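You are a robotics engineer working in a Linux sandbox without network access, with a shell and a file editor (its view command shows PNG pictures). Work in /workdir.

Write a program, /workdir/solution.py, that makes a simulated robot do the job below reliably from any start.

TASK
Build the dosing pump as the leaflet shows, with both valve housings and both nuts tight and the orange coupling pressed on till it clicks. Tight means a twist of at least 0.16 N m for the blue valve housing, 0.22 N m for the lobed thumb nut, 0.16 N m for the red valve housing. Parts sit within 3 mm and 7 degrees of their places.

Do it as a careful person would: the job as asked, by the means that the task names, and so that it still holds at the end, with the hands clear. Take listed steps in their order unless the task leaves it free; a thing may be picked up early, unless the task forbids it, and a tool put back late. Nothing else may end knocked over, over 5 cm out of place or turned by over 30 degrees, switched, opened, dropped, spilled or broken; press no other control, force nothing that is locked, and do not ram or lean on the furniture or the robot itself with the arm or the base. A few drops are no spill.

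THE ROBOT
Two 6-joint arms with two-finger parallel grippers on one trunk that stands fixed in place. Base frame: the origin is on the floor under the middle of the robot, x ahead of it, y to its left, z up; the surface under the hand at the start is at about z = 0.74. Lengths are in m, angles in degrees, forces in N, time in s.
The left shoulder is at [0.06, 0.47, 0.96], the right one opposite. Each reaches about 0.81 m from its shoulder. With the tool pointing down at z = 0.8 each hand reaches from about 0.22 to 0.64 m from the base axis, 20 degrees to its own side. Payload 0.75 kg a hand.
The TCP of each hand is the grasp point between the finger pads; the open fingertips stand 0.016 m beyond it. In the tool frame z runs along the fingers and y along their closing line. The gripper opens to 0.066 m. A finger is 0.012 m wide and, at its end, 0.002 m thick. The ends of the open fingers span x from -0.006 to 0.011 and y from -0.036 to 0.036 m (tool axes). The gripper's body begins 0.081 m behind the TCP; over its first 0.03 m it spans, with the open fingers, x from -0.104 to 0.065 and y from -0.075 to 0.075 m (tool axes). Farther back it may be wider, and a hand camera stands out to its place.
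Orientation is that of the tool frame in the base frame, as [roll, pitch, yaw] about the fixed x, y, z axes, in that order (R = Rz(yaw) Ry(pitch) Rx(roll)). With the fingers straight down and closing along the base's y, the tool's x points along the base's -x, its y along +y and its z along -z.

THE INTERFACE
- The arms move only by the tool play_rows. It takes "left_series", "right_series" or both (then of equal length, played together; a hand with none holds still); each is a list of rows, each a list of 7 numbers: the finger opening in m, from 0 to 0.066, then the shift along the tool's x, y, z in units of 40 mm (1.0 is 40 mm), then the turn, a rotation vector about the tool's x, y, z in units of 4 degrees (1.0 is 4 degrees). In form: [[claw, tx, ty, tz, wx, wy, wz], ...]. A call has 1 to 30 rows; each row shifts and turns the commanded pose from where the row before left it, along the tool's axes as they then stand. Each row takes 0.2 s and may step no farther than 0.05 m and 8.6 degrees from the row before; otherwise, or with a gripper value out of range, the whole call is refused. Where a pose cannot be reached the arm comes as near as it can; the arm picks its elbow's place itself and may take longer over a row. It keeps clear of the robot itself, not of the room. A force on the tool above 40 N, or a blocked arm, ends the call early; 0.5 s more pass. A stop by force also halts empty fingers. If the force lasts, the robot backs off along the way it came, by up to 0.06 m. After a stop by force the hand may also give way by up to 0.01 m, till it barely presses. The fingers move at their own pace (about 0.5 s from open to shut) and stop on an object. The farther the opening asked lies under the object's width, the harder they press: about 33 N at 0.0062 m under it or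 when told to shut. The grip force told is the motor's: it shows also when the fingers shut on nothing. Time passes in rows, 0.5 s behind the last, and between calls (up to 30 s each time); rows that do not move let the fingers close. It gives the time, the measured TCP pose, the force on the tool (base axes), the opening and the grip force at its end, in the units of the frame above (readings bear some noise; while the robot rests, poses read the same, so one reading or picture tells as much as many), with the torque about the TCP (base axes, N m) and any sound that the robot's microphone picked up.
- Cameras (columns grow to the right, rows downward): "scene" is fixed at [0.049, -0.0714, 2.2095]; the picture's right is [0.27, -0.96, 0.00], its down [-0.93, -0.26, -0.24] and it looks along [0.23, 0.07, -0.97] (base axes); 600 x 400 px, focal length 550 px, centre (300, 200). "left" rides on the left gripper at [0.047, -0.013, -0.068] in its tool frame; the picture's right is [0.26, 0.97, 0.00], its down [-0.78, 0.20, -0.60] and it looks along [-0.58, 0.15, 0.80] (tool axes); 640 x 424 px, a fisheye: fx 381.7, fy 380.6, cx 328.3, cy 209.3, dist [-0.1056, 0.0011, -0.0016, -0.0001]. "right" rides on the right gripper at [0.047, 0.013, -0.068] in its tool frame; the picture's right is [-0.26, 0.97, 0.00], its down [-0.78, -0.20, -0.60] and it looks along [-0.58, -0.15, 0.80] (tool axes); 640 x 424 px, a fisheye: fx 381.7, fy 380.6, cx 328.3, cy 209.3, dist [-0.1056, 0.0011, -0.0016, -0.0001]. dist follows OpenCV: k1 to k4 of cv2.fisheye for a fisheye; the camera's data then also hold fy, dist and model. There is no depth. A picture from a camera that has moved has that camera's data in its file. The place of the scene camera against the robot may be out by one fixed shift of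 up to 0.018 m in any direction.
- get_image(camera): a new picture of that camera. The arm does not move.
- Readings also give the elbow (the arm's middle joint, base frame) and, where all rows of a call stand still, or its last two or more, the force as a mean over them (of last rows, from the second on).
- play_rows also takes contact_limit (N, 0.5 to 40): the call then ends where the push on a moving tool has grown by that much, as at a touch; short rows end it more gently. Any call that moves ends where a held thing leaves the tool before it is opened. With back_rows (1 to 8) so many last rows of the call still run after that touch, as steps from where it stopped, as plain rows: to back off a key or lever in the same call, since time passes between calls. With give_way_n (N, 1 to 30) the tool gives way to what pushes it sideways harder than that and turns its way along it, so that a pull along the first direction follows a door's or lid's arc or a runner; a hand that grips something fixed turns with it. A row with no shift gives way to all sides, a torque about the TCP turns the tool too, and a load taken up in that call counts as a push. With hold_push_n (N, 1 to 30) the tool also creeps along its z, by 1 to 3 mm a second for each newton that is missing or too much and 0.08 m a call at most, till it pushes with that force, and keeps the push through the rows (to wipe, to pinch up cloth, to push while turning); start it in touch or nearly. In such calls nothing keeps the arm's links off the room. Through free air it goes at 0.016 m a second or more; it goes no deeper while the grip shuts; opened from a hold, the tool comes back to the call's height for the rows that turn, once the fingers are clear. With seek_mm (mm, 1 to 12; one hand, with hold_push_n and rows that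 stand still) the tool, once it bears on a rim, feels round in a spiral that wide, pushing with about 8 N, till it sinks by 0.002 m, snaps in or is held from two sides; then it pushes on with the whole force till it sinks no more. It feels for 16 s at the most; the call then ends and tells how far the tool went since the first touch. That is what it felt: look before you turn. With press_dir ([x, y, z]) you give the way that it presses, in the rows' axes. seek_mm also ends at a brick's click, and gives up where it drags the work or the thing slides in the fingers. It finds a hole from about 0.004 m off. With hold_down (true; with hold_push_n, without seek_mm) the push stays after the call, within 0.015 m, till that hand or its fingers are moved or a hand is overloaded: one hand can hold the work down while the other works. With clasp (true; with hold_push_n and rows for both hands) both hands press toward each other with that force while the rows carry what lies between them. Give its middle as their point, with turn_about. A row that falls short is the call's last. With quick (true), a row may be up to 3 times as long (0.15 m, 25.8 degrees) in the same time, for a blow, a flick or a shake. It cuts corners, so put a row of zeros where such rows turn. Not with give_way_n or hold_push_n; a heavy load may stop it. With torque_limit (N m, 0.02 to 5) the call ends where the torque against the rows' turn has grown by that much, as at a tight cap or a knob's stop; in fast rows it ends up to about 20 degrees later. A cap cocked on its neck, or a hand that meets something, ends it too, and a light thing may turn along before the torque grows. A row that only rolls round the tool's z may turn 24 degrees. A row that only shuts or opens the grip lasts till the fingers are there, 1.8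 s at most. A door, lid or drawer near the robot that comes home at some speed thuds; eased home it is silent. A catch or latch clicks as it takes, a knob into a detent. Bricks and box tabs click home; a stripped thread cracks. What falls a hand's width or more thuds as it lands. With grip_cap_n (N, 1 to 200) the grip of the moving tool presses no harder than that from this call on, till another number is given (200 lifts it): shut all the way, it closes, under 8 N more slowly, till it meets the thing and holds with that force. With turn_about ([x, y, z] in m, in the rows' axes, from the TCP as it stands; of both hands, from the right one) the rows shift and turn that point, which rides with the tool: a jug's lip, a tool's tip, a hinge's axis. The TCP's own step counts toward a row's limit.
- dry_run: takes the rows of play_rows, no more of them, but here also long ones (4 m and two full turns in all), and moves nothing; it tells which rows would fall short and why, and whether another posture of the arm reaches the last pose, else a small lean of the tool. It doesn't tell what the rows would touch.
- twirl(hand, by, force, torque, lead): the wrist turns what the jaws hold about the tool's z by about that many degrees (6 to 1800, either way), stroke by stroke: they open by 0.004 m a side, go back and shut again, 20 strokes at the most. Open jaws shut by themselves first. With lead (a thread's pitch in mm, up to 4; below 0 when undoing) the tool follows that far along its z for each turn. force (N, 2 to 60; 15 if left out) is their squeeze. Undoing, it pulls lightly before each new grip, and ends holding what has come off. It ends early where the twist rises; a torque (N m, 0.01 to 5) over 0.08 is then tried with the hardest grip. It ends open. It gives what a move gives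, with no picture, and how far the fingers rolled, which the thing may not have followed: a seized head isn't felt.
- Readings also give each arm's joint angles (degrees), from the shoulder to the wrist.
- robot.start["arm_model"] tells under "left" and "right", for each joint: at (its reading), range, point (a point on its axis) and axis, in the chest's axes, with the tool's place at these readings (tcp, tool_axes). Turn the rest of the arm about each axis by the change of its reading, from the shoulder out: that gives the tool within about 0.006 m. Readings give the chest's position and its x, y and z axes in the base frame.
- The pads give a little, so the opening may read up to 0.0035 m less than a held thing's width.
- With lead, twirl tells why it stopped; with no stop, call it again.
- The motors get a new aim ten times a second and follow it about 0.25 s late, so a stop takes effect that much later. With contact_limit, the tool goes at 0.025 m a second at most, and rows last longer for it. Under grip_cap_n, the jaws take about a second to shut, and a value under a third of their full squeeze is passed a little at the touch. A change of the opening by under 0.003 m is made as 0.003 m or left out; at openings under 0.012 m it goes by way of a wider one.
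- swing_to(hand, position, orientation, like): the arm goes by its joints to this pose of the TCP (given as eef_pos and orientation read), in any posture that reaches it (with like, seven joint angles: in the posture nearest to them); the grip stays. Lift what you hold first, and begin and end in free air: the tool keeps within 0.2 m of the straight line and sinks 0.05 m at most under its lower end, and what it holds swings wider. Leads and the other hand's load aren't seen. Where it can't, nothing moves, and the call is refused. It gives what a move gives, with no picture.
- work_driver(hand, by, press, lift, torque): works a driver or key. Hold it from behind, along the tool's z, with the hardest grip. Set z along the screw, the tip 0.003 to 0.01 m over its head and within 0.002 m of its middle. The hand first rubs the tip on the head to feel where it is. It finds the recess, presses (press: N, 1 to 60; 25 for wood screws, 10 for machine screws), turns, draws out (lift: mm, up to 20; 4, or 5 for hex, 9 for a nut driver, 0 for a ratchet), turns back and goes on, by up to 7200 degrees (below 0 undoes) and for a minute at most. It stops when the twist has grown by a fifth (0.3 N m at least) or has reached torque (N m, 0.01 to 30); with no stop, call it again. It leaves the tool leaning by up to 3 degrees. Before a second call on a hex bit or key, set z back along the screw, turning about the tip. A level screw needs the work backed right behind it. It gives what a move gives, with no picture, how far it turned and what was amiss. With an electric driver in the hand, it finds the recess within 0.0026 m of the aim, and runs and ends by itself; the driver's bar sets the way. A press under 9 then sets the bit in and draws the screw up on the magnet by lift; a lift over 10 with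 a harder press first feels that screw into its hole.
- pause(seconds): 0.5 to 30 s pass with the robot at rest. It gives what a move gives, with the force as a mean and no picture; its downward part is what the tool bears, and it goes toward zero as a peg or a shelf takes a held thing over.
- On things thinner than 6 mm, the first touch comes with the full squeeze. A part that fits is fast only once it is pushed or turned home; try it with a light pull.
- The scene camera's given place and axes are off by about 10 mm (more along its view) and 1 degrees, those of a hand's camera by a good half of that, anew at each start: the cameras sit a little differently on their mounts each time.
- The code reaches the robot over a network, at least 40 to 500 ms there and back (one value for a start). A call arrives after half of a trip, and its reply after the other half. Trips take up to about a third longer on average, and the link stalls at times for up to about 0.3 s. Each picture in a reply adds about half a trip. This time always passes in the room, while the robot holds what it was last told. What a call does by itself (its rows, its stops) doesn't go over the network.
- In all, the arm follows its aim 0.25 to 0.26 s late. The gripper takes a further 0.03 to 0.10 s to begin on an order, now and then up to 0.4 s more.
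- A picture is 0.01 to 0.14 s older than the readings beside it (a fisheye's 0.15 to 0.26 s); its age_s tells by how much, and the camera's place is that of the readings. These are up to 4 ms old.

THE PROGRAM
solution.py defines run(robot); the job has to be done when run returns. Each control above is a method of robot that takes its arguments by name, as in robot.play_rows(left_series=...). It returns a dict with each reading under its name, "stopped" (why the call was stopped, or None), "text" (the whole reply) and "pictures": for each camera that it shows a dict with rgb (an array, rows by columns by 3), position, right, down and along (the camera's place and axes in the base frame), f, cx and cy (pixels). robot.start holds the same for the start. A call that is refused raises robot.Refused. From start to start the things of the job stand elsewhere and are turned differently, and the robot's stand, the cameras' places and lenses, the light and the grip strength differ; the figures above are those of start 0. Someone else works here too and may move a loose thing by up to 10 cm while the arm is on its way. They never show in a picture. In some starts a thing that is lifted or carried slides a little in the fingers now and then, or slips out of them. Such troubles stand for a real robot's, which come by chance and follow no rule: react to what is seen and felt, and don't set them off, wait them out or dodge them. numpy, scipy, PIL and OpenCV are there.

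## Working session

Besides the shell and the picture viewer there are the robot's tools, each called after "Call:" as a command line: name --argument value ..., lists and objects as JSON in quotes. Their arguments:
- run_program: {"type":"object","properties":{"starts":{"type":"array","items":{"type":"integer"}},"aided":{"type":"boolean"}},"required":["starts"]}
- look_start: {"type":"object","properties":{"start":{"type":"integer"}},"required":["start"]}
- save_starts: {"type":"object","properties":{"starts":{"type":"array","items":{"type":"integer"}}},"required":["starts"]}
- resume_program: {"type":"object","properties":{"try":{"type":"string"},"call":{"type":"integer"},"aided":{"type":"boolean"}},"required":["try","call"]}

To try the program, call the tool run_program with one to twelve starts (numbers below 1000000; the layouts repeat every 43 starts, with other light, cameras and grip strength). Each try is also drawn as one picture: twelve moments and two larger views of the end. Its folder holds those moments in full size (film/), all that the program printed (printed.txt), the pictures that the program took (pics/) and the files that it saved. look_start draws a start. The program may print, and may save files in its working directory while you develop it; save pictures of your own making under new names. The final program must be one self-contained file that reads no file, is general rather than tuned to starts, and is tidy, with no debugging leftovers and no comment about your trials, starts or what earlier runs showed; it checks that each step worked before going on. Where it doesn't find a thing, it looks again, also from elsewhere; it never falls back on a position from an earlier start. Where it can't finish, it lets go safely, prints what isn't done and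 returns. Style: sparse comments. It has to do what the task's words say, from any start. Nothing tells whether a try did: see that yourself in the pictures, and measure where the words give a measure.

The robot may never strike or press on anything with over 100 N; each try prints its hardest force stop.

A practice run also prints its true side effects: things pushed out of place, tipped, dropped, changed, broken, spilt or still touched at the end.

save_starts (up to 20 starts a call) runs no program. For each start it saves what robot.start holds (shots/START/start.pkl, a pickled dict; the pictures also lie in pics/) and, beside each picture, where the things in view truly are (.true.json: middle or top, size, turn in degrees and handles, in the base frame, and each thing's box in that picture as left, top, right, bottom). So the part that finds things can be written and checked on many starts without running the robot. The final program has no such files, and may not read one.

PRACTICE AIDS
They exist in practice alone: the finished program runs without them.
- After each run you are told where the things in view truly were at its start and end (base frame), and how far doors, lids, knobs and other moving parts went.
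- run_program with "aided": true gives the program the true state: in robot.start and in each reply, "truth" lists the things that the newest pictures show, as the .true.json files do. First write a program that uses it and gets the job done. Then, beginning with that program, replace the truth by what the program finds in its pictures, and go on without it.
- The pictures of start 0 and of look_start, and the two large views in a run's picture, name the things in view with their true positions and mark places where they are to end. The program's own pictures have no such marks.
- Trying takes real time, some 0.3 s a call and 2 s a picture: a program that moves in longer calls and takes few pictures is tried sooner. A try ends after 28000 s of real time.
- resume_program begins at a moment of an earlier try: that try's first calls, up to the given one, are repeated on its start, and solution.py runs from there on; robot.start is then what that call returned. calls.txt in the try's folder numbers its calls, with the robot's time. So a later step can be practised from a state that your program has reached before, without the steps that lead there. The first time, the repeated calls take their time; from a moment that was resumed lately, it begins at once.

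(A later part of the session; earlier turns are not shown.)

Call:
run_program --starts '[232,234,235,236,237,238,241,245,258,259,261,264]' --aided true

```text
start 232: the program ran to its end; ended at 2205 s after 1394 calls; force stops 0; side effects: none; picture: runs/063_start232/film.png
truly, at the start (base frame, m): valve seat middle [0.315, 0.214, 0.75], turned -32.0 degrees; ball cage middle [0.543, 0.399, 0.751], turned -11.0 degrees; brass spacer middle [0.451, -0.367, 0.745], turned 148.0 degrees; valve seat middle [0.379, 0.554, 0.75], turned -122.0 degrees; valve ball middle [0.385, 0.489, 0.748], turned 111.0 degrees; ball cage middle [0.618, 0.408, 0.751], turned 52.0 degrees; brass spacer middle [0.397, -0.055, 0.745], turned -155.0 degrees; barrel seal middle [0.382, 0.124, 0.744], turned 51.0 degrees; pump barrel middle [0.629, 0.238, 0.777], turned -1.0 degrees; pump piston middle [0.426, -0.311, 0.805], turned 55.0 degrees; rod gland middle [0.61, 0.052, 0.757], turned -116.0 degrees; pump yoke middle [0.526, -0.223, 0.745], turned -138.0 degrees; stroke sleeve middle [0.353, -0.224, 0.751], turned 85.0 degrees; blue valve housing middle [0.342, 0.271, 0.765], turned -101.0 degrees; lobed thumb nut middle [0.652, -0.209, 0.752], turned -82.0 degrees; red valve housing middle [0.515, 0.583, 0.761], turned -126.0 degrees
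truly, at the end (base frame, m): brass spacer middle [0.479, 0.097, 0.873], turned -178.0 degrees; barrel seal middle [0.478, 0.049, 0.772], turned 39.0 degrees; pump barrel middle [0.478, 0.049, 0.813], turned -38.0 degrees; pump piston middle [0.479, 0.049, 0.847], turned -13.0 degrees; rod gland middle [0.479, 0.049, 0.859], turned -141.0 degrees; pump yoke middle [0.478, 0.049, 0.863], turned -91.0 degrees; stroke sleeve middle [0.353, -0.224, 0.751], turned 85.0 degrees; blue valve housing middle [0.48, 0.151, 0.794], turned -85.0 degrees; lobed thumb nut middle [0.477, 0.001, 0.892], turned 23.0 degrees; red valve housing middle [0.476, -0.053, 0.803], turned -31.0 degrees; lobed thumb nut middle [0.623, 0.003, 0.752], turned 19.0 degrees; rod coupling middle [0.317, -0.167, 0.752], turned -112.0 degrees; ball rest middle [0.445, 0.275, 0.744], turned -90.0 degrees
Done: seat.
Done: ball.
Done: cage.
Trouble: the blue housing is not in its place.
Trouble: the blue housing is no longer there.
Done: blue housing.
Trouble: the place for the red housing is not free.
Trouble: the arm was stopped on its way.
Done: red housing.
Done: seal.
Done: barrel.
Done: piston.
Done: gland.
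Trouble: the arm was stopped on its way.
Done: yoke.
Done: spacer.
Trouble: the arm was stopped on its way.
Trouble: no way to bring the nut to its place.
Trouble: no way to bring the nut to its place.
Trouble: no way to bring the nut to its place.
Trouble: no way to bring the nut to its place.
Trouble: no way to bring the nut to its place.
Trouble: no way to bring the nut to its place.
Stopped: no way to bring the nut to its place. Not done: nut, sleeve, coupling

start 234: the program ran to its end; ended at 2596 s after 1402 calls; force stops 0; side effects: none; picture: runs/063_start234/film.png
truly, at the start (base frame, m): valve seat middle [0.376, 0.374, 0.75], turned 39.0 degrees; valve ball middle [0.447, -0.008, 0.748], turned -56.0 degrees; ball cage middle [0.467, 0.262, 0.751], turned 88.0 degrees; brass spacer middle [0.547, -0.249, 0.745], turned -95.0 degrees; valve seat middle [0.46, 0.195, 0.75], turned 41.0 degrees; valve ball middle [0.555, 0.09, 0.748], turned -118.0 degrees; ball cage middle [0.355, 0.319, 0.751], turned 117.0 degrees; brass spacer middle [0.385, -0.506, 0.745], turned -78.0 degrees; barrel seal middle [0.595, 0.347, 0.744], turned -129.0 degrees; pump barrel middle [0.247, 0.07, 0.777], turned -99.0 degrees; pump piston middle [0.458, 0.056, 0.805], turned 52.0 degrees; rod gland middle [0.287, -0.038, 0.757], turned 23.0 degrees; pump yoke middle [0.394, -0.284, 0.745], turned 165.0 degrees; stroke sleeve middle [0.207, -0.11, 0.751], turned -33.0 degrees; blue valve housing middle [0.219, 0.368, 0.765], turned 10.0 degrees; lobed thumb nut middle [0.28, -0.302, 0.752], turned 88.0 degrees
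truly, at the end (base frame, m): brass spacer middle [0.38, -0.002, 0.873], turned -78.0 degrees; barrel seal middle [0.379, -0.05, 0.772], turned -52.0 degrees; pump barrel middle [0.379, -0.05, 0.813], turned -89.0 degrees; pump piston middle [0.379, -0.05, 0.847], turned 39.0 degrees; rod gland middle [0.38, -0.05, 0.859], turned -48.0 degrees; pump yoke middle [0.379, -0.049, 0.863], turned -91.0 degrees; stroke sleeve middle [0.379, -0.05, 0.887], turned -125.0 degrees; blue valve housing middle [0.38, 0.052, 0.794], turned 149.0 degrees; lobed thumb nut middle [0.379, -0.098, 0.891], turned -87.0 degrees; red valve housing middle [0.378, -0.152, 0.803], turned -46.0 degrees; lobed thumb nut middle [0.38, -0.002, 0.89], turned -110.0 degrees; rod coupling middle [0.379, -0.05, 0.915], turned 28.0 degrees
Done: seat.
Done: ball.
Done: cage.
Done: blue housing.
Trouble: the arm was stopped on its way.
Trouble: the arm was stopped on its way.
Trouble: the red housing is no longer there.
Done: red housing.
Done: seal.
Done: barrel.
Done: piston.
Done: gland.
Done: yoke.
Done: spacer.
Done: nut.
Done: sleeve.
Done: coupling.
The pump is built.

start 235: the program ran to its end; ended at 945 s after 667 calls; force stops 0; side effects: dp cage on the floor; picture: runs/063_start235/film.png
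truly, at the start (base frame, m): valve seat middle [0.361, -0.087, 0.75], turned -84.0 degrees; valve ball middle [0.419, -0.191, 0.748], turned 22.0 degrees; ball cage middle [0.5, 0.003, 0.751], turned 64.0 degrees; brass spacer middle [0.403, -0.401, 0.745], turned -105.0 degrees; valve seat middle [0.317, 0.162, 0.75], turned 41.0 degrees; valve ball middle [0.571, 0.003, 0.748], turned 157.0 degrees; ball cage middle [0.563, -0.2, 0.751], turned -138.0 degrees; brass spacer middle [0.354, -0.418, 0.745], turned -156.0 degrees; barrel seal middle [0.486, 0.191, 0.744], turned 96.0 degrees; pump barrel middle [0.691, 0.153, 0.777], turned -165.0 degrees; pump piston middle [0.609, -0.258, 0.805], turned -10.0 degrees; rod gland middle [0.616, -0.433, 0.757], turned -137.0 degrees; pump yoke middle [0.331, -0.218, 0.745], turned -82.0 degrees; stroke sleeve middle [0.472, -0.402, 0.751], turned -68.0 degrees; blue valve housing middle [0.565, 0.286, 0.765], turned -101.0 degrees; lobed thumb nut middle [0.569, -0.509, 0.752], turned 2.0 degrees
truly, at the end (base frame, m): valve seat middle [0.48, -0.302, 0.783], turned 10.0 degrees; valve ball middle [0.438, -0.254, 0.748], turned 60.0 degrees; ball cage middle [0.48, -0.302, 0.801], turned 40.0 degrees; brass spacer middle [0.403, -0.401, 0.745], turned -105.0 degrees; valve seat middle [0.48, -0.098, 0.783], turned -75.0 degrees; brass spacer middle [0.354, -0.418, 0.745], turned -156.0 degrees; barrel seal middle [0.484, 0.192, 0.744], turned 95.0 degrees; pump barrel middle [0.692, 0.156, 0.777], turned -165.0 degrees; pump piston middle [0.632, -0.332, 0.752], turned 18.0 degrees; rod gland middle [0.616, -0.433, 0.757], turned -137.0 degrees; pump yoke middle [0.331, -0.218, 0.745], turned -82.0 degrees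; stroke sleeve middle [0.472, -0.402, 0.751], turned -68.0 degrees; blue valve housing middle [0.565, 0.286, 0.765], turned -101.0 degrees; lobed thumb nut middle [0.569, -0.509, 0.752], turned 2.0 degrees; red valve housing middle [0.567, -0.101, 0.761], turned -116.0 degrees; lobed thumb nut middle [0.523, -0.408, 0.752], turned -3.0 degrees
Done: seat.
Done: ball.
Trouble: the cage is no longer there.
Trouble: the arm was stopped on its way.
Trouble: no cage is to be seen.
Stopped: no cage is to be seen. Not done: cage, blue housing, red housing, seal, barrel, piston, gland, yoke, spacer, nut, sleeve, coupling

start 236: the program ran to its end; ended at 362 s after 222 calls; force stops 0; side effects: none; picture: runs/063_start236/film.png
truly, at the start (base frame, m): valve seat middle [0.377, 0.368, 0.75], turned -128.0 degrees; valve ball middle [0.45, -0.007, 0.748], turned -179.0 degrees; ball cage middle [0.341, 0.445, 0.751], turned -77.0 degrees; brass spacer middle [0.223, -0.29, 0.745], turned 78.0 degrees; valve seat middle [0.449, 0.309, 0.75], turned -25.0 degrees; valve ball middle [0.315, 0.057, 0.748], turned -43.0 degrees; ball cage middle [0.272, 0.346, 0.751], turned 130.0 degrees; brass spacer middle [0.453, 0.027, 0.745], turned -2.0 degrees; barrel seal middle [0.243, 0.137, 0.744], turned -16.0 degrees; pump barrel middle [0.419, 0.234, 0.777], turned -3.0 degrees; pump piston middle [0.234, 0.049, 0.805], turned 82.0 degrees; rod gland middle [0.356, -0.386, 0.757], turned -156.0 degrees; pump yoke middle [0.42, -0.271, 0.745], turned -18.0 degrees; stroke sleeve middle [0.52, 0.006, 0.751], turned 50.0 degrees; blue valve housing middle [0.267, 0.423, 0.765], turned 43.0 degrees; lobed thumb nut middle [0.301, -0.282, 0.752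], turned -113.0 degrees
truly, at the end (base frame, m): valve seat middle [0.38, 0.152, 0.783], turned -139.0 degrees; valve ball middle [0.44, -0.013, 0.748], turned 163.0 degrees; brass spacer middle [0.223, -0.29, 0.745], turned 78.0 degrees; valve seat middle [0.38, -0.052, 0.783], turned 115.0 degrees; valve ball middle [0.38, 0.152, 0.796], turned -116.0 degrees; brass spacer middle [0.453, 0.027, 0.745], turned -2.0 degrees; barrel seal middle [0.243, 0.137, 0.744], turned -16.0 degrees; pump barrel middle [0.419, 0.234, 0.777], turned -3.0 degrees; pump piston middle [0.234, 0.049, 0.805], turned 82.0 degrees; rod gland middle [0.356, -0.386, 0.757], turned -156.0 degrees; pump yoke middle [0.42, -0.271, 0.745], turned -18.0 degrees; stroke sleeve middle [0.52, 0.006, 0.751], turned 50.0 degrees; lobed thumb nut middle [0.301, -0.282, 0.752], turned -113.0 degrees; lobed thumb nut middle [0.276, -0.043, 0.752], turned 25.0 degrees; rod coupling middle [0.458, -0.168, 0.752], turned 150.0 degrees; ball rest middle [0.344, 0.275, 0.744], turned -91.0 degrees
Trouble: the seat is not in its place.
Done: seat.
Trouble: the arm was stopped on its way.
Trouble: no way to bring the ball to its place.
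Trouble: no way to bring the ball to its place.
Trouble: no way to bring the ball to its place.
Trouble: no way to bring the ball to its place.
Trouble: no way to bring the ball to its place.
Trouble: no way to bring the ball to its place.
Stopped: no way to bring the ball to its place. Not done: ball, cage, blue housing, red housing, seal, barrel, piston, gland, yoke, spacer, nut, sleeve, coupling

start 237: the program ran to its end; ended at 2356 s after 1606 calls; force stops 1, the hardest at 42 N; side effects: none; picture: runs/063_start237/film.png
truly, at the start (base frame, m): valve seat middle [0.345, -0.111, 0.75], turned 35.0 degrees; valve ball middle [0.274, 0.098, 0.748], turned 38.0 degrees; ball cage middle [0.622, 0.21, 0.751], turned -91.0 degrees; brass spacer middle [0.295, -0.155, 0.745], turned -168.0 degrees; valve seat middle [0.417, 0.311, 0.75], turned 66.0 degrees; valve ball middle [0.373, 0.029, 0.748], turned -14.0 degrees; ball cage middle [0.305, 0.202, 0.751], turned 172.0 degrees; brass spacer middle [0.276, -0.065, 0.745], turned 64.0 degrees; barrel seal middle [0.523, 0.159, 0.744], turned 12.0 degrees; pump barrel middle [0.509, 0.401, 0.777], turned -123.0 degrees; pump piston middle [0.467, -0.425, 0.805], turned 128.0 degrees; rod gland middle [0.583, -0.255, 0.757], turned -98.0 degrees; pump yoke middle [0.32, -0.256, 0.745], turned 21.0 degrees; stroke sleeve middle [0.517, -0.169, 0.751], turned -90.0 degrees; blue valve housing middle [0.391, 0.393, 0.765], turned 47.0 degrees; lobed thumb nut middle [0.328, -0.4, 0.752], turned -5.0 degrees
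truly, at the end (base frame, m): brass spacer middle [0.427, -0.099, 0.874], turned -172.0 degrees; brass spacer middle [0.429, -0.003, 0.873], turned 84.0 degrees; barrel seal middle [0.428, -0.052, 0.772], turned 105.0 degrees; pump barrel middle [0.428, -0.052, 0.813], turned 112.0 degrees; pump piston middle [0.428, -0.052, 0.847], turned 161.0 degrees; rod gland middle [0.428, -0.052, 0.859], turned -61.0 degrees; pump yoke middle [0.428, -0.051, 0.863], turned 88.0 degrees; stroke sleeve middle [0.428, -0.051, 0.887], turned 167.0 degrees; blue valve housing middle [0.431, 0.05, 0.794], turned 92.0 degrees; lobed thumb nut middle [0.427, -0.1, 0.892], turned -104.0 degrees; red valve housing middle [0.426, -0.154, 0.803], turned 55.0 degrees; lobed thumb nut middle [0.429, -0.004, 0.89], turned 74.0 degrees; rod coupling middle [0.428, -0.052, 0.915], turned -118.0 degrees
Done: seat.
Done: ball.
Trouble: the cage is no longer there.
Done: cage.
Trouble: the arm was stopped on its way.
Done: blue housing.
Done: red housing.
Done: seal.
Trouble: the arm was stopped on its way.
Done: barrel.
Done: piston.
Trouble: the arm was stopped on its way.
Done: gland.
Done: yoke.
Done: spacer.
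Done: nut.
Done: sleeve.
Trouble: the coupling is not in its place.
Done: coupling.
The pump is built.

start 238: the program ran to its end; ended at 719 s after 411 calls; force stops 0; side effects: none; picture: runs/063_start238/film.png
truly, at the start (base frame, m): valve seat middle [0.433, 0.303, 0.75], turned -89.0 degrees; valve ball middle [0.413, 0.2, 0.748], turned -173.0 degrees; ball cage middle [0.284, 0.006, 0.751], turned 129.0 degrees; brass spacer middle [0.225, -0.183, 0.745], turned -66.0 degrees; valve seat middle [0.286, -0.049, 0.75], turned 149.0 degrees; valve ball middle [0.448, 0.019, 0.748], turned -6.0 degrees; ball cage middle [0.25, 0.234, 0.751], turned 134.0 degrees; brass spacer middle [0.423, -0.25, 0.745], turned -118.0 degrees; barrel seal middle [0.274, 0.09, 0.744], turned -174.0 degrees; pump barrel middle [0.552, 0.429, 0.777], turned 22.0 degrees; pump piston middle [0.337, -0.373, 0.805], turned -114.0 degrees; rod gland middle [0.413, -0.328, 0.757], turned 90.0 degrees; pump yoke middle [0.239, -0.331, 0.745], turned -85.0 degrees; stroke sleeve middle [0.387, -0.169, 0.751], turned -165.0 degrees; blue valve housing middle [0.353, 0.459, 0.765], turned -46.0 degrees; lobed thumb nut middle [0.521, -0.321, 0.752], turned 106.0 degrees
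truly, at the end (base frame, m): valve seat middle [0.379, 0.103, 0.787], turned 166.0 degrees; valve ball middle [0.413, 0.2, 0.748], turned -173.0 degrees; ball cage middle [0.284, 0.006, 0.751], turned 129.0 degrees; brass spacer middle [0.225, -0.183, 0.745], turned -66.0 degrees; valve seat middle [0.38, -0.102, 0.783], turned 137.0 degrees; valve ball middle [0.448, 0.019, 0.748], turned -6.0 degrees; ball cage middle [0.25, 0.234, 0.751], turned 134.0 degrees; brass spacer middle [0.423, -0.25, 0.745], turned -118.0 degrees; barrel seal middle [0.274, 0.09, 0.744], turned -174.0 degrees; pump barrel middle [0.552, 0.429, 0.777], turned 22.0 degrees; pump piston middle [0.337, -0.373, 0.805], turned -114.0 degrees; rod gland middle [0.413, -0.328, 0.757], turned 90.0 degrees; pump yoke middle [0.268, -0.343, 0.745], turned -85.0 degrees; stroke sleeve middle [0.387, -0.169, 0.751], turned -165.0 degrees; blue valve housing middle [0.353, 0.459, 0.765], turned -46.0 degrees; lobed thumb nut middle [0.521, -0.321, 0.752], turned 106.0 degrees
Trouble: the seat is not in its place.
Trouble: no seat is to be seen.
Stopped: no seat is to be seen. Not done: seat, ball, cage, blue housing, red housing, seal, barrel, piston, gland, yoke, spacer, nut, sleeve, coupling

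start 241: the program ran to its end; ended at 1252 s after 820 calls; force stops 0; side effects: none; picture: runs/063_start241/film.png
truly, at the start (base frame, m): valve seat middle [0.43, -0.06, 0.75], turned 147.0 degrees; valve ball middle [0.669, 0.086, 0.748], turned -116.0 degrees; ball cage middle [0.472, 0.373, 0.751], turned -6.0 degrees; brass spacer middle [0.481, -0.355, 0.745], turned -36.0 degrees; valve seat middle [0.406, -0.009, 0.75], turned -129.0 degrees; valve ball middle [0.677, 0.208, 0.748], turned -75.0 degrees; ball cage middle [0.416, 0.242, 0.751], turned 6.0 degrees; brass spacer middle [0.348, -0.125, 0.745], turned -49.0 degrees; barrel seal middle [0.584, 0.274, 0.744], turned 71.0 degrees; pump barrel middle [0.676, 0.305, 0.777], turned -120.0 degrees; pump piston middle [0.644, 0.002, 0.805], turned 103.0 degrees; rod gland middle [0.443, -0.146, 0.757], turned 20.0 degrees; pump yoke middle [0.342, -0.306, 0.745], turned -87.0 degrees; stroke sleeve middle [0.71, -0.27, 0.751], turned -24.0 degrees; blue valve housing middle [0.398, 0.302, 0.765], turned 102.0 degrees; lobed thumb nut middle [0.741, -0.367, 0.752], turned -160.0 degrees
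truly, at the end (base frame, m): brass spacer middle [0.481, -0.355, 0.745], turned -36.0 degrees; brass spacer middle [0.348, -0.125, 0.745], turned -49.0 degrees; barrel seal middle [0.53, -0.051, 0.772], turned 128.0 degrees; pump barrel middle [0.529, -0.051, 0.813], turned -125.0 degrees; pump piston middle [0.642, 0.002, 0.805], turned 104.0 degrees; rod gland middle [0.443, -0.146, 0.757], turned 20.0 degrees; pump yoke middle [0.342, -0.306, 0.745], turned -87.0 degrees; stroke sleeve middle [0.71, -0.27, 0.751], turned -24.0 degrees; blue valve housing middle [0.53, 0.051, 0.794], turned -4.0 degrees; lobed thumb nut middle [0.741, -0.367, 0.752], turned -160.0 degrees; red valve housing middle [0.529, -0.153, 0.803], turned 107.0 degrees; lobed thumb nut middle [0.48, -0.485, 0.752], turned 4.0 degrees; rod coupling middle [0.578, -0.308, 0.752], turned 130.0 degrees
Trouble: the seat is no longer there.
Done: seat.
Done: ball.
Trouble: the cage is not in its place.
Done: cage.
Done: blue housing.
Done: red housing.
Done: seal.
Done: barrel.
Trouble: the arm was stopped on its way.
Trouble: no way to bring the piston to its place.
Trouble: no way to bring the piston to its place.
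Trouble: no way to bring the piston to its place.
Trouble: no way to bring the piston to its place.
Trouble: no way to bring the piston to its place.
Trouble: no way to bring the piston to its place.
Stopped: no way to bring the piston to its place. Not done: piston, gland, yoke, spacer, nut, sleeve, coupling

start 245: the program ran to its end; ended at 953 s after 718 calls; force stops 0; side effects: none; picture: runs/063_start245/film.png
truly, at the start (base frame, m): valve seat middle [0.594, 0.114, 0.75], turned -21.0 degrees; valve ball middle [0.585, 0.263, 0.748], turned 169.0 degrees; ball cage middle [0.353, 0.032, 0.751], turned -3.0 degrees; brass spacer middle [0.453, -0.228, 0.745], turned -162.0 degrees; valve seat middle [0.354, 0.263, 0.75], turned -164.0 degrees; valve ball middle [0.391, -0.122, 0.748], turned -143.0 degrees; ball cage middle [0.375, 0.48, 0.751], turned 102.0 degrees; brass spacer middle [0.504, -0.25, 0.745], turned 46.0 degrees; barrel seal middle [0.532, 0.3, 0.744], turned -9.0 degrees; pump barrel middle [0.303, 0.368, 0.777], turned -119.0 degrees; pump piston middle [0.551, -0.163, 0.805], turned 37.0 degrees; rod gland middle [0.613, -0.012, 0.757], turned -137.0 degrees; pump yoke middle [0.612, -0.273, 0.745], turned 21.0 degrees; stroke sleeve middle [0.376, -0.013, 0.751], turned 112.0 degrees; blue valve housing middle [0.33, 0.189, 0.765], turned -8.0 degrees; lobed thumb nut middle [0.398, -0.185, 0.752], turned 21.0 degrees
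truly, at the end (base frame, m): ball cage middle [0.48, -0.1, 0.788], turned -41.0 degrees; brass spacer middle [0.453, -0.228, 0.745], turned -162.0 degrees; valve seat middle [0.413, 0.019, 0.75], turned -173.0 degrees; valve ball middle [0.479, -0.103, 0.781], turned 144.0 degrees; brass spacer middle [0.504, -0.25, 0.745], turned 46.0 degrees; barrel seal middle [0.532, 0.3, 0.744], turned -9.0 degrees; pump barrel middle [0.303, 0.368, 0.777], turned -119.0 degrees; pump piston middle [0.551, -0.163, 0.805], turned 37.0 degrees; rod gland middle [0.613, -0.012, 0.757], turned -137.0 degrees; pump yoke middle [0.612, -0.273, 0.745], turned 21.0 degrees; stroke sleeve middle [0.376, -0.013, 0.751], turned 112.0 degrees; blue valve housing middle [0.48, 0.102, 0.794], turned -12.0 degrees; lobed thumb nut middle [0.398, -0.185, 0.752], turned 21.0 degrees; red valve housing middle [0.327, 0.006, 0.774], turned 77.0 degrees; lobed thumb nut middle [0.396, -0.303, 0.752], turned -171.0 degrees; rod coupling middle [0.345, -0.099, 0.752], turned 168.0 degrees
Trouble: the seat is no longer there.
Done: seat.
Done: ball.
Done: cage.
Done: blue housing.
Trouble: the arm was stopped on its way.
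Trouble: the cage is not in its place.
Trouble: the ball is not in its place.
Trouble: the seat is not in its place.
Trouble: no way to bring the seat to its place.
Trouble: no way to bring the seat to its place.
Trouble: no way to bring the seat to its place.
Stopped: no way to bring the seat to its place. Not done: seat, ball, cage, red housing, seal, barrel, piston, gland, yoke, spacer, nut, sleeve, coupling

start 258: the program ran to its end; ended at 825 s after 637 calls; force stops 0; side effects: none; picture: runs/063_start258/film.png
truly, at the start (base frame, m): valve seat middle [0.314, -0.034, 0.75], turned -112.0 degrees; valve ball middle [0.625, 0.315, 0.748], turned -26.0 degrees; ball cage middle [0.251, -0.158, 0.751], turned 132.0 degrees; brass spacer middle [0.586, -0.173, 0.745], turned 118.0 degrees; valve seat middle [0.463, 0.46, 0.75], turned 104.0 degrees; valve ball middle [0.328, -0.109, 0.748], turned 100.0 degrees; ball cage middle [0.594, 0.192, 0.751], turned -46.0 degrees; brass spacer middle [0.267, -0.231, 0.745], turned -31.0 degrees; barrel seal middle [0.598, 0.082, 0.744], turned -137.0 degrees; pump barrel middle [0.355, 0.393, 0.777], turned -92.0 degrees; pump piston middle [0.57, -0.07, 0.805], turned 78.0 degrees; rod gland middle [0.466, -0.273, 0.757], turned 128.0 degrees; pump yoke middle [0.287, -0.443, 0.745], turned 44.0 degrees; stroke sleeve middle [0.399, -0.301, 0.751], turned 3.0 degrees; blue valve housing middle [0.427, 0.316, 0.765], turned 36.0 degrees; lobed thumb nut middle [0.438, -0.411, 0.752], turned 111.0 degrees
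truly, at the end (base frame, m): valve seat middle [0.43, -0.152, 0.783], turned -1.0 degrees; ball cage middle [0.43, -0.152, 0.801], turned 85.0 degrees; brass spacer middle [0.586, -0.173, 0.745], turned 118.0 degrees; valve ball middle [0.43, -0.152, 0.796], turned 97.0 degrees; brass spacer middle [0.267, -0.231, 0.745], turned -31.0 degrees; barrel seal middle [0.598, 0.082, 0.744], turned -137.0 degrees; pump barrel middle [0.355, 0.393, 0.777], turned -92.0 degrees; pump piston middle [0.57, -0.07, 0.805], turned 78.0 degrees; rod gland middle [0.466, -0.273, 0.757], turned 128.0 degrees; pump yoke middle [0.287, -0.443, 0.745], turned 44.0 degrees; stroke sleeve middle [0.399, -0.301, 0.751], turned 3.0 degrees; blue valve housing middle [0.43, 0.052, 0.794], turned 10.0 degrees; lobed thumb nut middle [0.438, -0.411, 0.752], turned 111.0 degrees; red valve housing middle [0.082, 0.163, 0.08], turned 146.0 degrees; lobed thumb nut middle [0.336, -0.253, 0.752], turned -10.0 degrees; rod coupling middle [0.3, -0.177, 0.752], turned 109.0 degrees
Done: seat.
Done: ball.
Done: cage.
Done: blue housing.
Trouble: the arm was stopped on its way.
Trouble: no red housing is to be seen.
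Stopped: no red housing is to be seen. Not done: red housing, seal, barrel, piston, gland, yoke, spacer, nut, sleeve, coupling

start 259: the program ran to its end; ended at 1215 s after 854 calls; force stops 0; side effects: none; picture: runs/063_start259/film.png
truly, at the start (base frame, m): valve seat middle [0.372, 0.05, 0.75], turned 124.0 degrees; valve ball middle [0.414, 0.029, 0.748], turned -39.0 degrees; ball cage middle [0.606, 0.263, 0.751], turned 167.0 degrees; brass spacer middle [0.645, -0.379, 0.745], turned 78.0 degrees; valve seat middle [0.573, 0.216, 0.75], turned -41.0 degrees; valve ball middle [0.457, -0.149, 0.748], turned 124.0 degrees; ball cage middle [0.436, 0.394, 0.751], turned -157.0 degrees; brass spacer middle [0.738, -0.239, 0.745], turned 10.0 degrees; barrel seal middle [0.417, 0.178, 0.744], turned -96.0 degrees; pump barrel middle [0.501, 0.431, 0.777], turned -26.0 degrees; pump piston middle [0.395, -0.085, 0.805], turned 70.0 degrees; rod gland middle [0.56, -0.319, 0.757], turned 170.0 degrees; pump yoke middle [0.384, -0.293, 0.745], turned 83.0 degrees; stroke sleeve middle [0.639, 0.056, 0.751], turned 72.0 degrees; blue valve housing middle [0.636, 0.366, 0.765], turned 16.0 degrees; lobed thumb nut middle [0.475, -0.314, 0.752], turned -163.0 degrees
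truly, at the end (base frame, m): valve seat middle [0.531, -0.102, 0.787], turned 103.0 degrees; brass spacer middle [0.645, -0.379, 0.745], turned 78.0 degrees; valve ball middle [0.67, -0.069, 0.748], turned 120.0 degrees; ball cage middle [0.709, -0.118, 0.751], turned -47.0 degrees; brass spacer middle [0.738, -0.239, 0.745], turned 10.0 degrees; barrel seal middle [0.417, 0.178, 0.744], turned -96.0 degrees; pump barrel middle [0.501, 0.431, 0.777], turned -26.0 degrees; pump piston middle [0.388, -0.088, 0.805], turned 67.0 degrees; rod gland middle [0.561, -0.302, 0.757], turned 169.0 degrees; pump yoke middle [0.384, -0.293, 0.745], turned 83.0 degrees; stroke sleeve middle [0.519, 0.342, 0.751], turned -147.0 degrees; blue valve housing middle [0.53, 0.102, 0.794], turned -10.0 degrees; lobed thumb nut middle [0.475, -0.314, 0.752], turned -163.0 degrees; red valve housing middle [0.382, -0.05, 0.761], turned -137.0 degrees; lobed thumb nut middle [0.596, -0.175, 0.752], turned -29.0 degrees; rod coupling middle [0.429, 0.074, 0.752], turned 63.0 degrees
Done: seat.
Done: ball.
Done: cage.
Done: blue housing.
Trouble: the arm was stopped on its way.
Trouble: the arm was stopped on its way.
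Trouble: the cage is not in its place.
Trouble: the ball is not in its place.
Trouble: the seat is not in its place.
Trouble: the arm was stopped on its way.
Trouble: the seat is no longer there.
Stopped: the seat is no longer there. Not done: seat, ball, cage, red housing, seal, barrel, piston, gland, yoke, spacer, nut, sleeve, coupling

start 261: the program ran to its end; ended at 1527 s after 998 calls; force stops 0; side effects: dp nut is still touched; picture: runs/063_start261/film.png
truly, at the start (base frame, m): valve seat middle [0.41, -0.147, 0.75], turned -5.0 degrees; valve ball middle [0.53, 0.316, 0.748], turned -144.0 degrees; ball cage middle [0.306, -0.108, 0.751], turned -105.0 degrees; brass spacer middle [0.297, -0.396, 0.745], turned -93.0 degrees; valve seat middle [0.409, 0.06, 0.75], turned 110.0 degrees; valve ball middle [0.575, 0.111, 0.748], turned 60.0 degrees; ball cage middle [0.405, 0.0, 0.751], turned 89.0 degrees; barrel seal middle [0.391, 0.452, 0.744], turned 26.0 degrees; pump barrel middle [0.329, 0.35, 0.777], turned -34.0 degrees; pump piston middle [0.431, -0.255, 0.805], turned -79.0 degrees; rod gland middle [0.618, -0.029, 0.757], turned -43.0 degrees; pump yoke middle [0.476, -0.322, 0.745], turned 177.0 degrees; stroke sleeve middle [0.572, -0.39, 0.751], turned -121.0 degrees; blue valve housing middle [0.611, 0.267, 0.765], turned -78.0 degrees; lobed thumb nut middle [0.351, -0.015, 0.752], turned -141.0 degrees; red valve housing middle [0.516, 0.392, 0.761], turned 27.0 degrees
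truly, at the end (base frame, m): brass spacer middle [0.477, -0.049, 0.873], turned -170.0 degrees; brass spacer middle [0.479, 0.046, 0.873], turned -79.0 degrees; barrel seal middle [0.478, -0.002, 0.772], turned 159.0 degrees; pump barrel middle [0.478, -0.001, 0.813], turned 169.0 degrees; pump piston middle [0.478, -0.001, 0.847], turned -66.0 degrees; rod gland middle [0.478, -0.001, 0.859], turned -81.0 degrees; pump yoke middle [0.479, -0.001, 0.863], turned 89.0 degrees; blue valve housing middle [0.48, 0.1, 0.794], turned -106.0 degrees; lobed thumb nut middle [0.403, 0.052, 0.752], turned 156.0 degrees; red valve housing middle [0.476, -0.104, 0.803], turned -60.0 degrees; lobed thumb nut middle [0.308, 0.545, 1.022], turned 76.0 degrees; rod coupling middle [0.545, -0.223, 0.752], turned 84.0 degrees
Done: seat.
Done: ball.
Done: cage.
Done: blue housing.
Done: red housing.
Done: seal.
Done: barrel.
Done: piston.
Trouble: the arm was stopped on its way.
Done: gland.
Done: yoke.
Done: spacer.
Trouble: the arm was stopped on its way.
Trouble: the arm was stopped on its way.
Trouble: the nut sits badly in the fingers.
Trouble: no room to put the nut down.
Trouble: no room to put the nut down.
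Trouble: no room to put the nut down.
Trouble: no room to put the nut down.
Stopped: no room to put the nut down. Not done: nut, sleeve, coupling
While clearing up: no room to put the nut down.
While clearing up: no room to put the nut down.
While clearing up: no room to put the nut down.

start 264: the program ran to its end; ended at 637 s after 469 calls; force stops 0; side effects: none; picture: runs/063_start264/film.png
truly, at the start (base frame, m): valve seat middle [0.641, 0.226, 0.75], turned 155.0 degrees; valve ball middle [0.547, 0.39, 0.748], turned 39.0 degrees; ball cage middle [0.628, 0.105, 0.751], turned -25.0 degrees; brass spacer middle [0.247, -0.407, 0.745], turned -46.0 degrees; valve seat middle [0.504, -0.116, 0.75], turned -2.0 degrees; valve ball middle [0.307, 0.242, 0.748], turned -5.0 degrees; ball cage middle [0.329, 0.121, 0.751], turned -44.0 degrees; brass spacer middle [0.472, -0.411, 0.745], turned 40.0 degrees; barrel seal middle [0.554, 0.247, 0.744], turned -40.0 degrees; pump barrel middle [0.422, 0.276, 0.777], turned -146.0 degrees; pump piston middle [0.272, -0.193, 0.805], turned -119.0 degrees; rod gland middle [0.518, -0.188, 0.757], turned -91.0 degrees; pump yoke middle [0.352, -0.32, 0.745], turned -59.0 degrees; stroke sleeve middle [0.524, -0.002, 0.751], turned -131.0 degrees; blue valve housing middle [0.457, 0.134, 0.765], turned -107.0 degrees; lobed thumb nut middle [0.579, -0.165, 0.752], turned -25.0 degrees
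truly, at the end (base frame, m): valve seat middle [0.43, 0.052, 0.783], turned 143.0 degrees; ball cage middle [0.43, 0.052, 0.801], turned -39.0 degrees; brass spacer middle [0.247, -0.407, 0.745], turned -46.0 degrees; valve seat middle [0.43, -0.152, 0.783], turned -61.0 degrees; valve ball middle [0.43, -0.152, 0.796], turned -26.0 degrees; ball cage middle [0.431, -0.151, 0.801], turned -73.0 degrees; brass spacer middle [0.472, -0.411, 0.745], turned 40.0 degrees; barrel seal middle [0.554, 0.247, 0.744], turned -40.0 degrees; pump barrel middle [0.422, 0.276, 0.777], turned -146.0 degrees; pump piston middle [0.272, -0.193, 0.805], turned -119.0 degrees; rod gland middle [0.518, -0.188, 0.757], turned -91.0 degrees; pump yoke middle [0.352, -0.32, 0.745], turned -59.0 degrees; stroke sleeve middle [0.496, -0.28, 0.751], turned -82.0 degrees; blue valve housing middle [0.317, 0.38, 0.761], turned -96.0 degrees; lobed thumb nut middle [0.579, -0.165, 0.752], turned -25.0 degrees; red valve housing middle [0.3, 0.46, 0.761], turned 116.0 degrees
Done: seat.
Done: ball.
Done: cage.
Trouble: the blue housing is not in its place.
Trouble: the arm was stopped on its way.
Trouble: the arm was stopped on its way.
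Trouble: no way to bring the blue housing to its place.
Trouble: no way to bring the blue housing to its place.
Trouble: no way to bring the blue housing to its place.
Trouble: no way to bring the blue housing to its place.
Stopped: no way to bring the blue housing to its place. Not done: blue housing, red housing, seal, barrel, piston, gland, yoke, spacer, nut, sleeve, coupling
```

```bash
cd /workdir; ls; wc -l src/*.py; ls dev | head -80
```

```text
dev
pics
runs
shots
solution.py
src
src_034
src_041
src_049
src_054
src_055
src_060
start0
   116 src/a_geometry.py
   151 src/b_shapes.py
   308 src/c_vision.py
   324 src/d_arm.py
   292 src/e_find.py
   149 src/f_room.py
   226 src/g_plan.py
   908 src/h_job.py
  2474 total
ba0.py
ba1.py
ba2.py
ba3.py
base.py
build.sh
cases034.pkl
col.py
deadline
e1.py
e2.py
e_tmp.py
ed.py
exp1.py
exp2.py
exp3.py
exp4.py
exp5.py
exp6.py
exp7.py
exp8.py
fake.py
final.py
fit0.py
geo.py
jumps.py
kin.py
lg.sh
m.py
m2.py
m_drop.py
m_rev.py
m_slip.py
mkset.py
mont.py
offline.py
plot.py
r_base.py
resurvey.py
rp.py
sol.py
sv0.pkl
sv1.pkl
sv10.pkl
sv11.pkl
sv12.pkl
sv13.pkl
sv14.pkl
sv15.pkl
sv16.pkl
sv17.pkl
sv18.pkl
sv19.pkl
sv2.pkl
sv3.pkl
sv4.pkl
sv5.pkl
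sv50.pkl
sv51.pkl
sv52.pkl
sv53.pkl
sv54.pkl
sv6.pkl
sv7.pkl
sv8.pkl
sv9.pkl
t_aim.py
t_aim_s.py
t_b20.py
t_ball.py
t_bar.py
t_base.py
t_cage.py
t_cal.py
t_cov.py
t_dims.py
t_ease.py
t_edge.py
t_find.py
t_g.py
```

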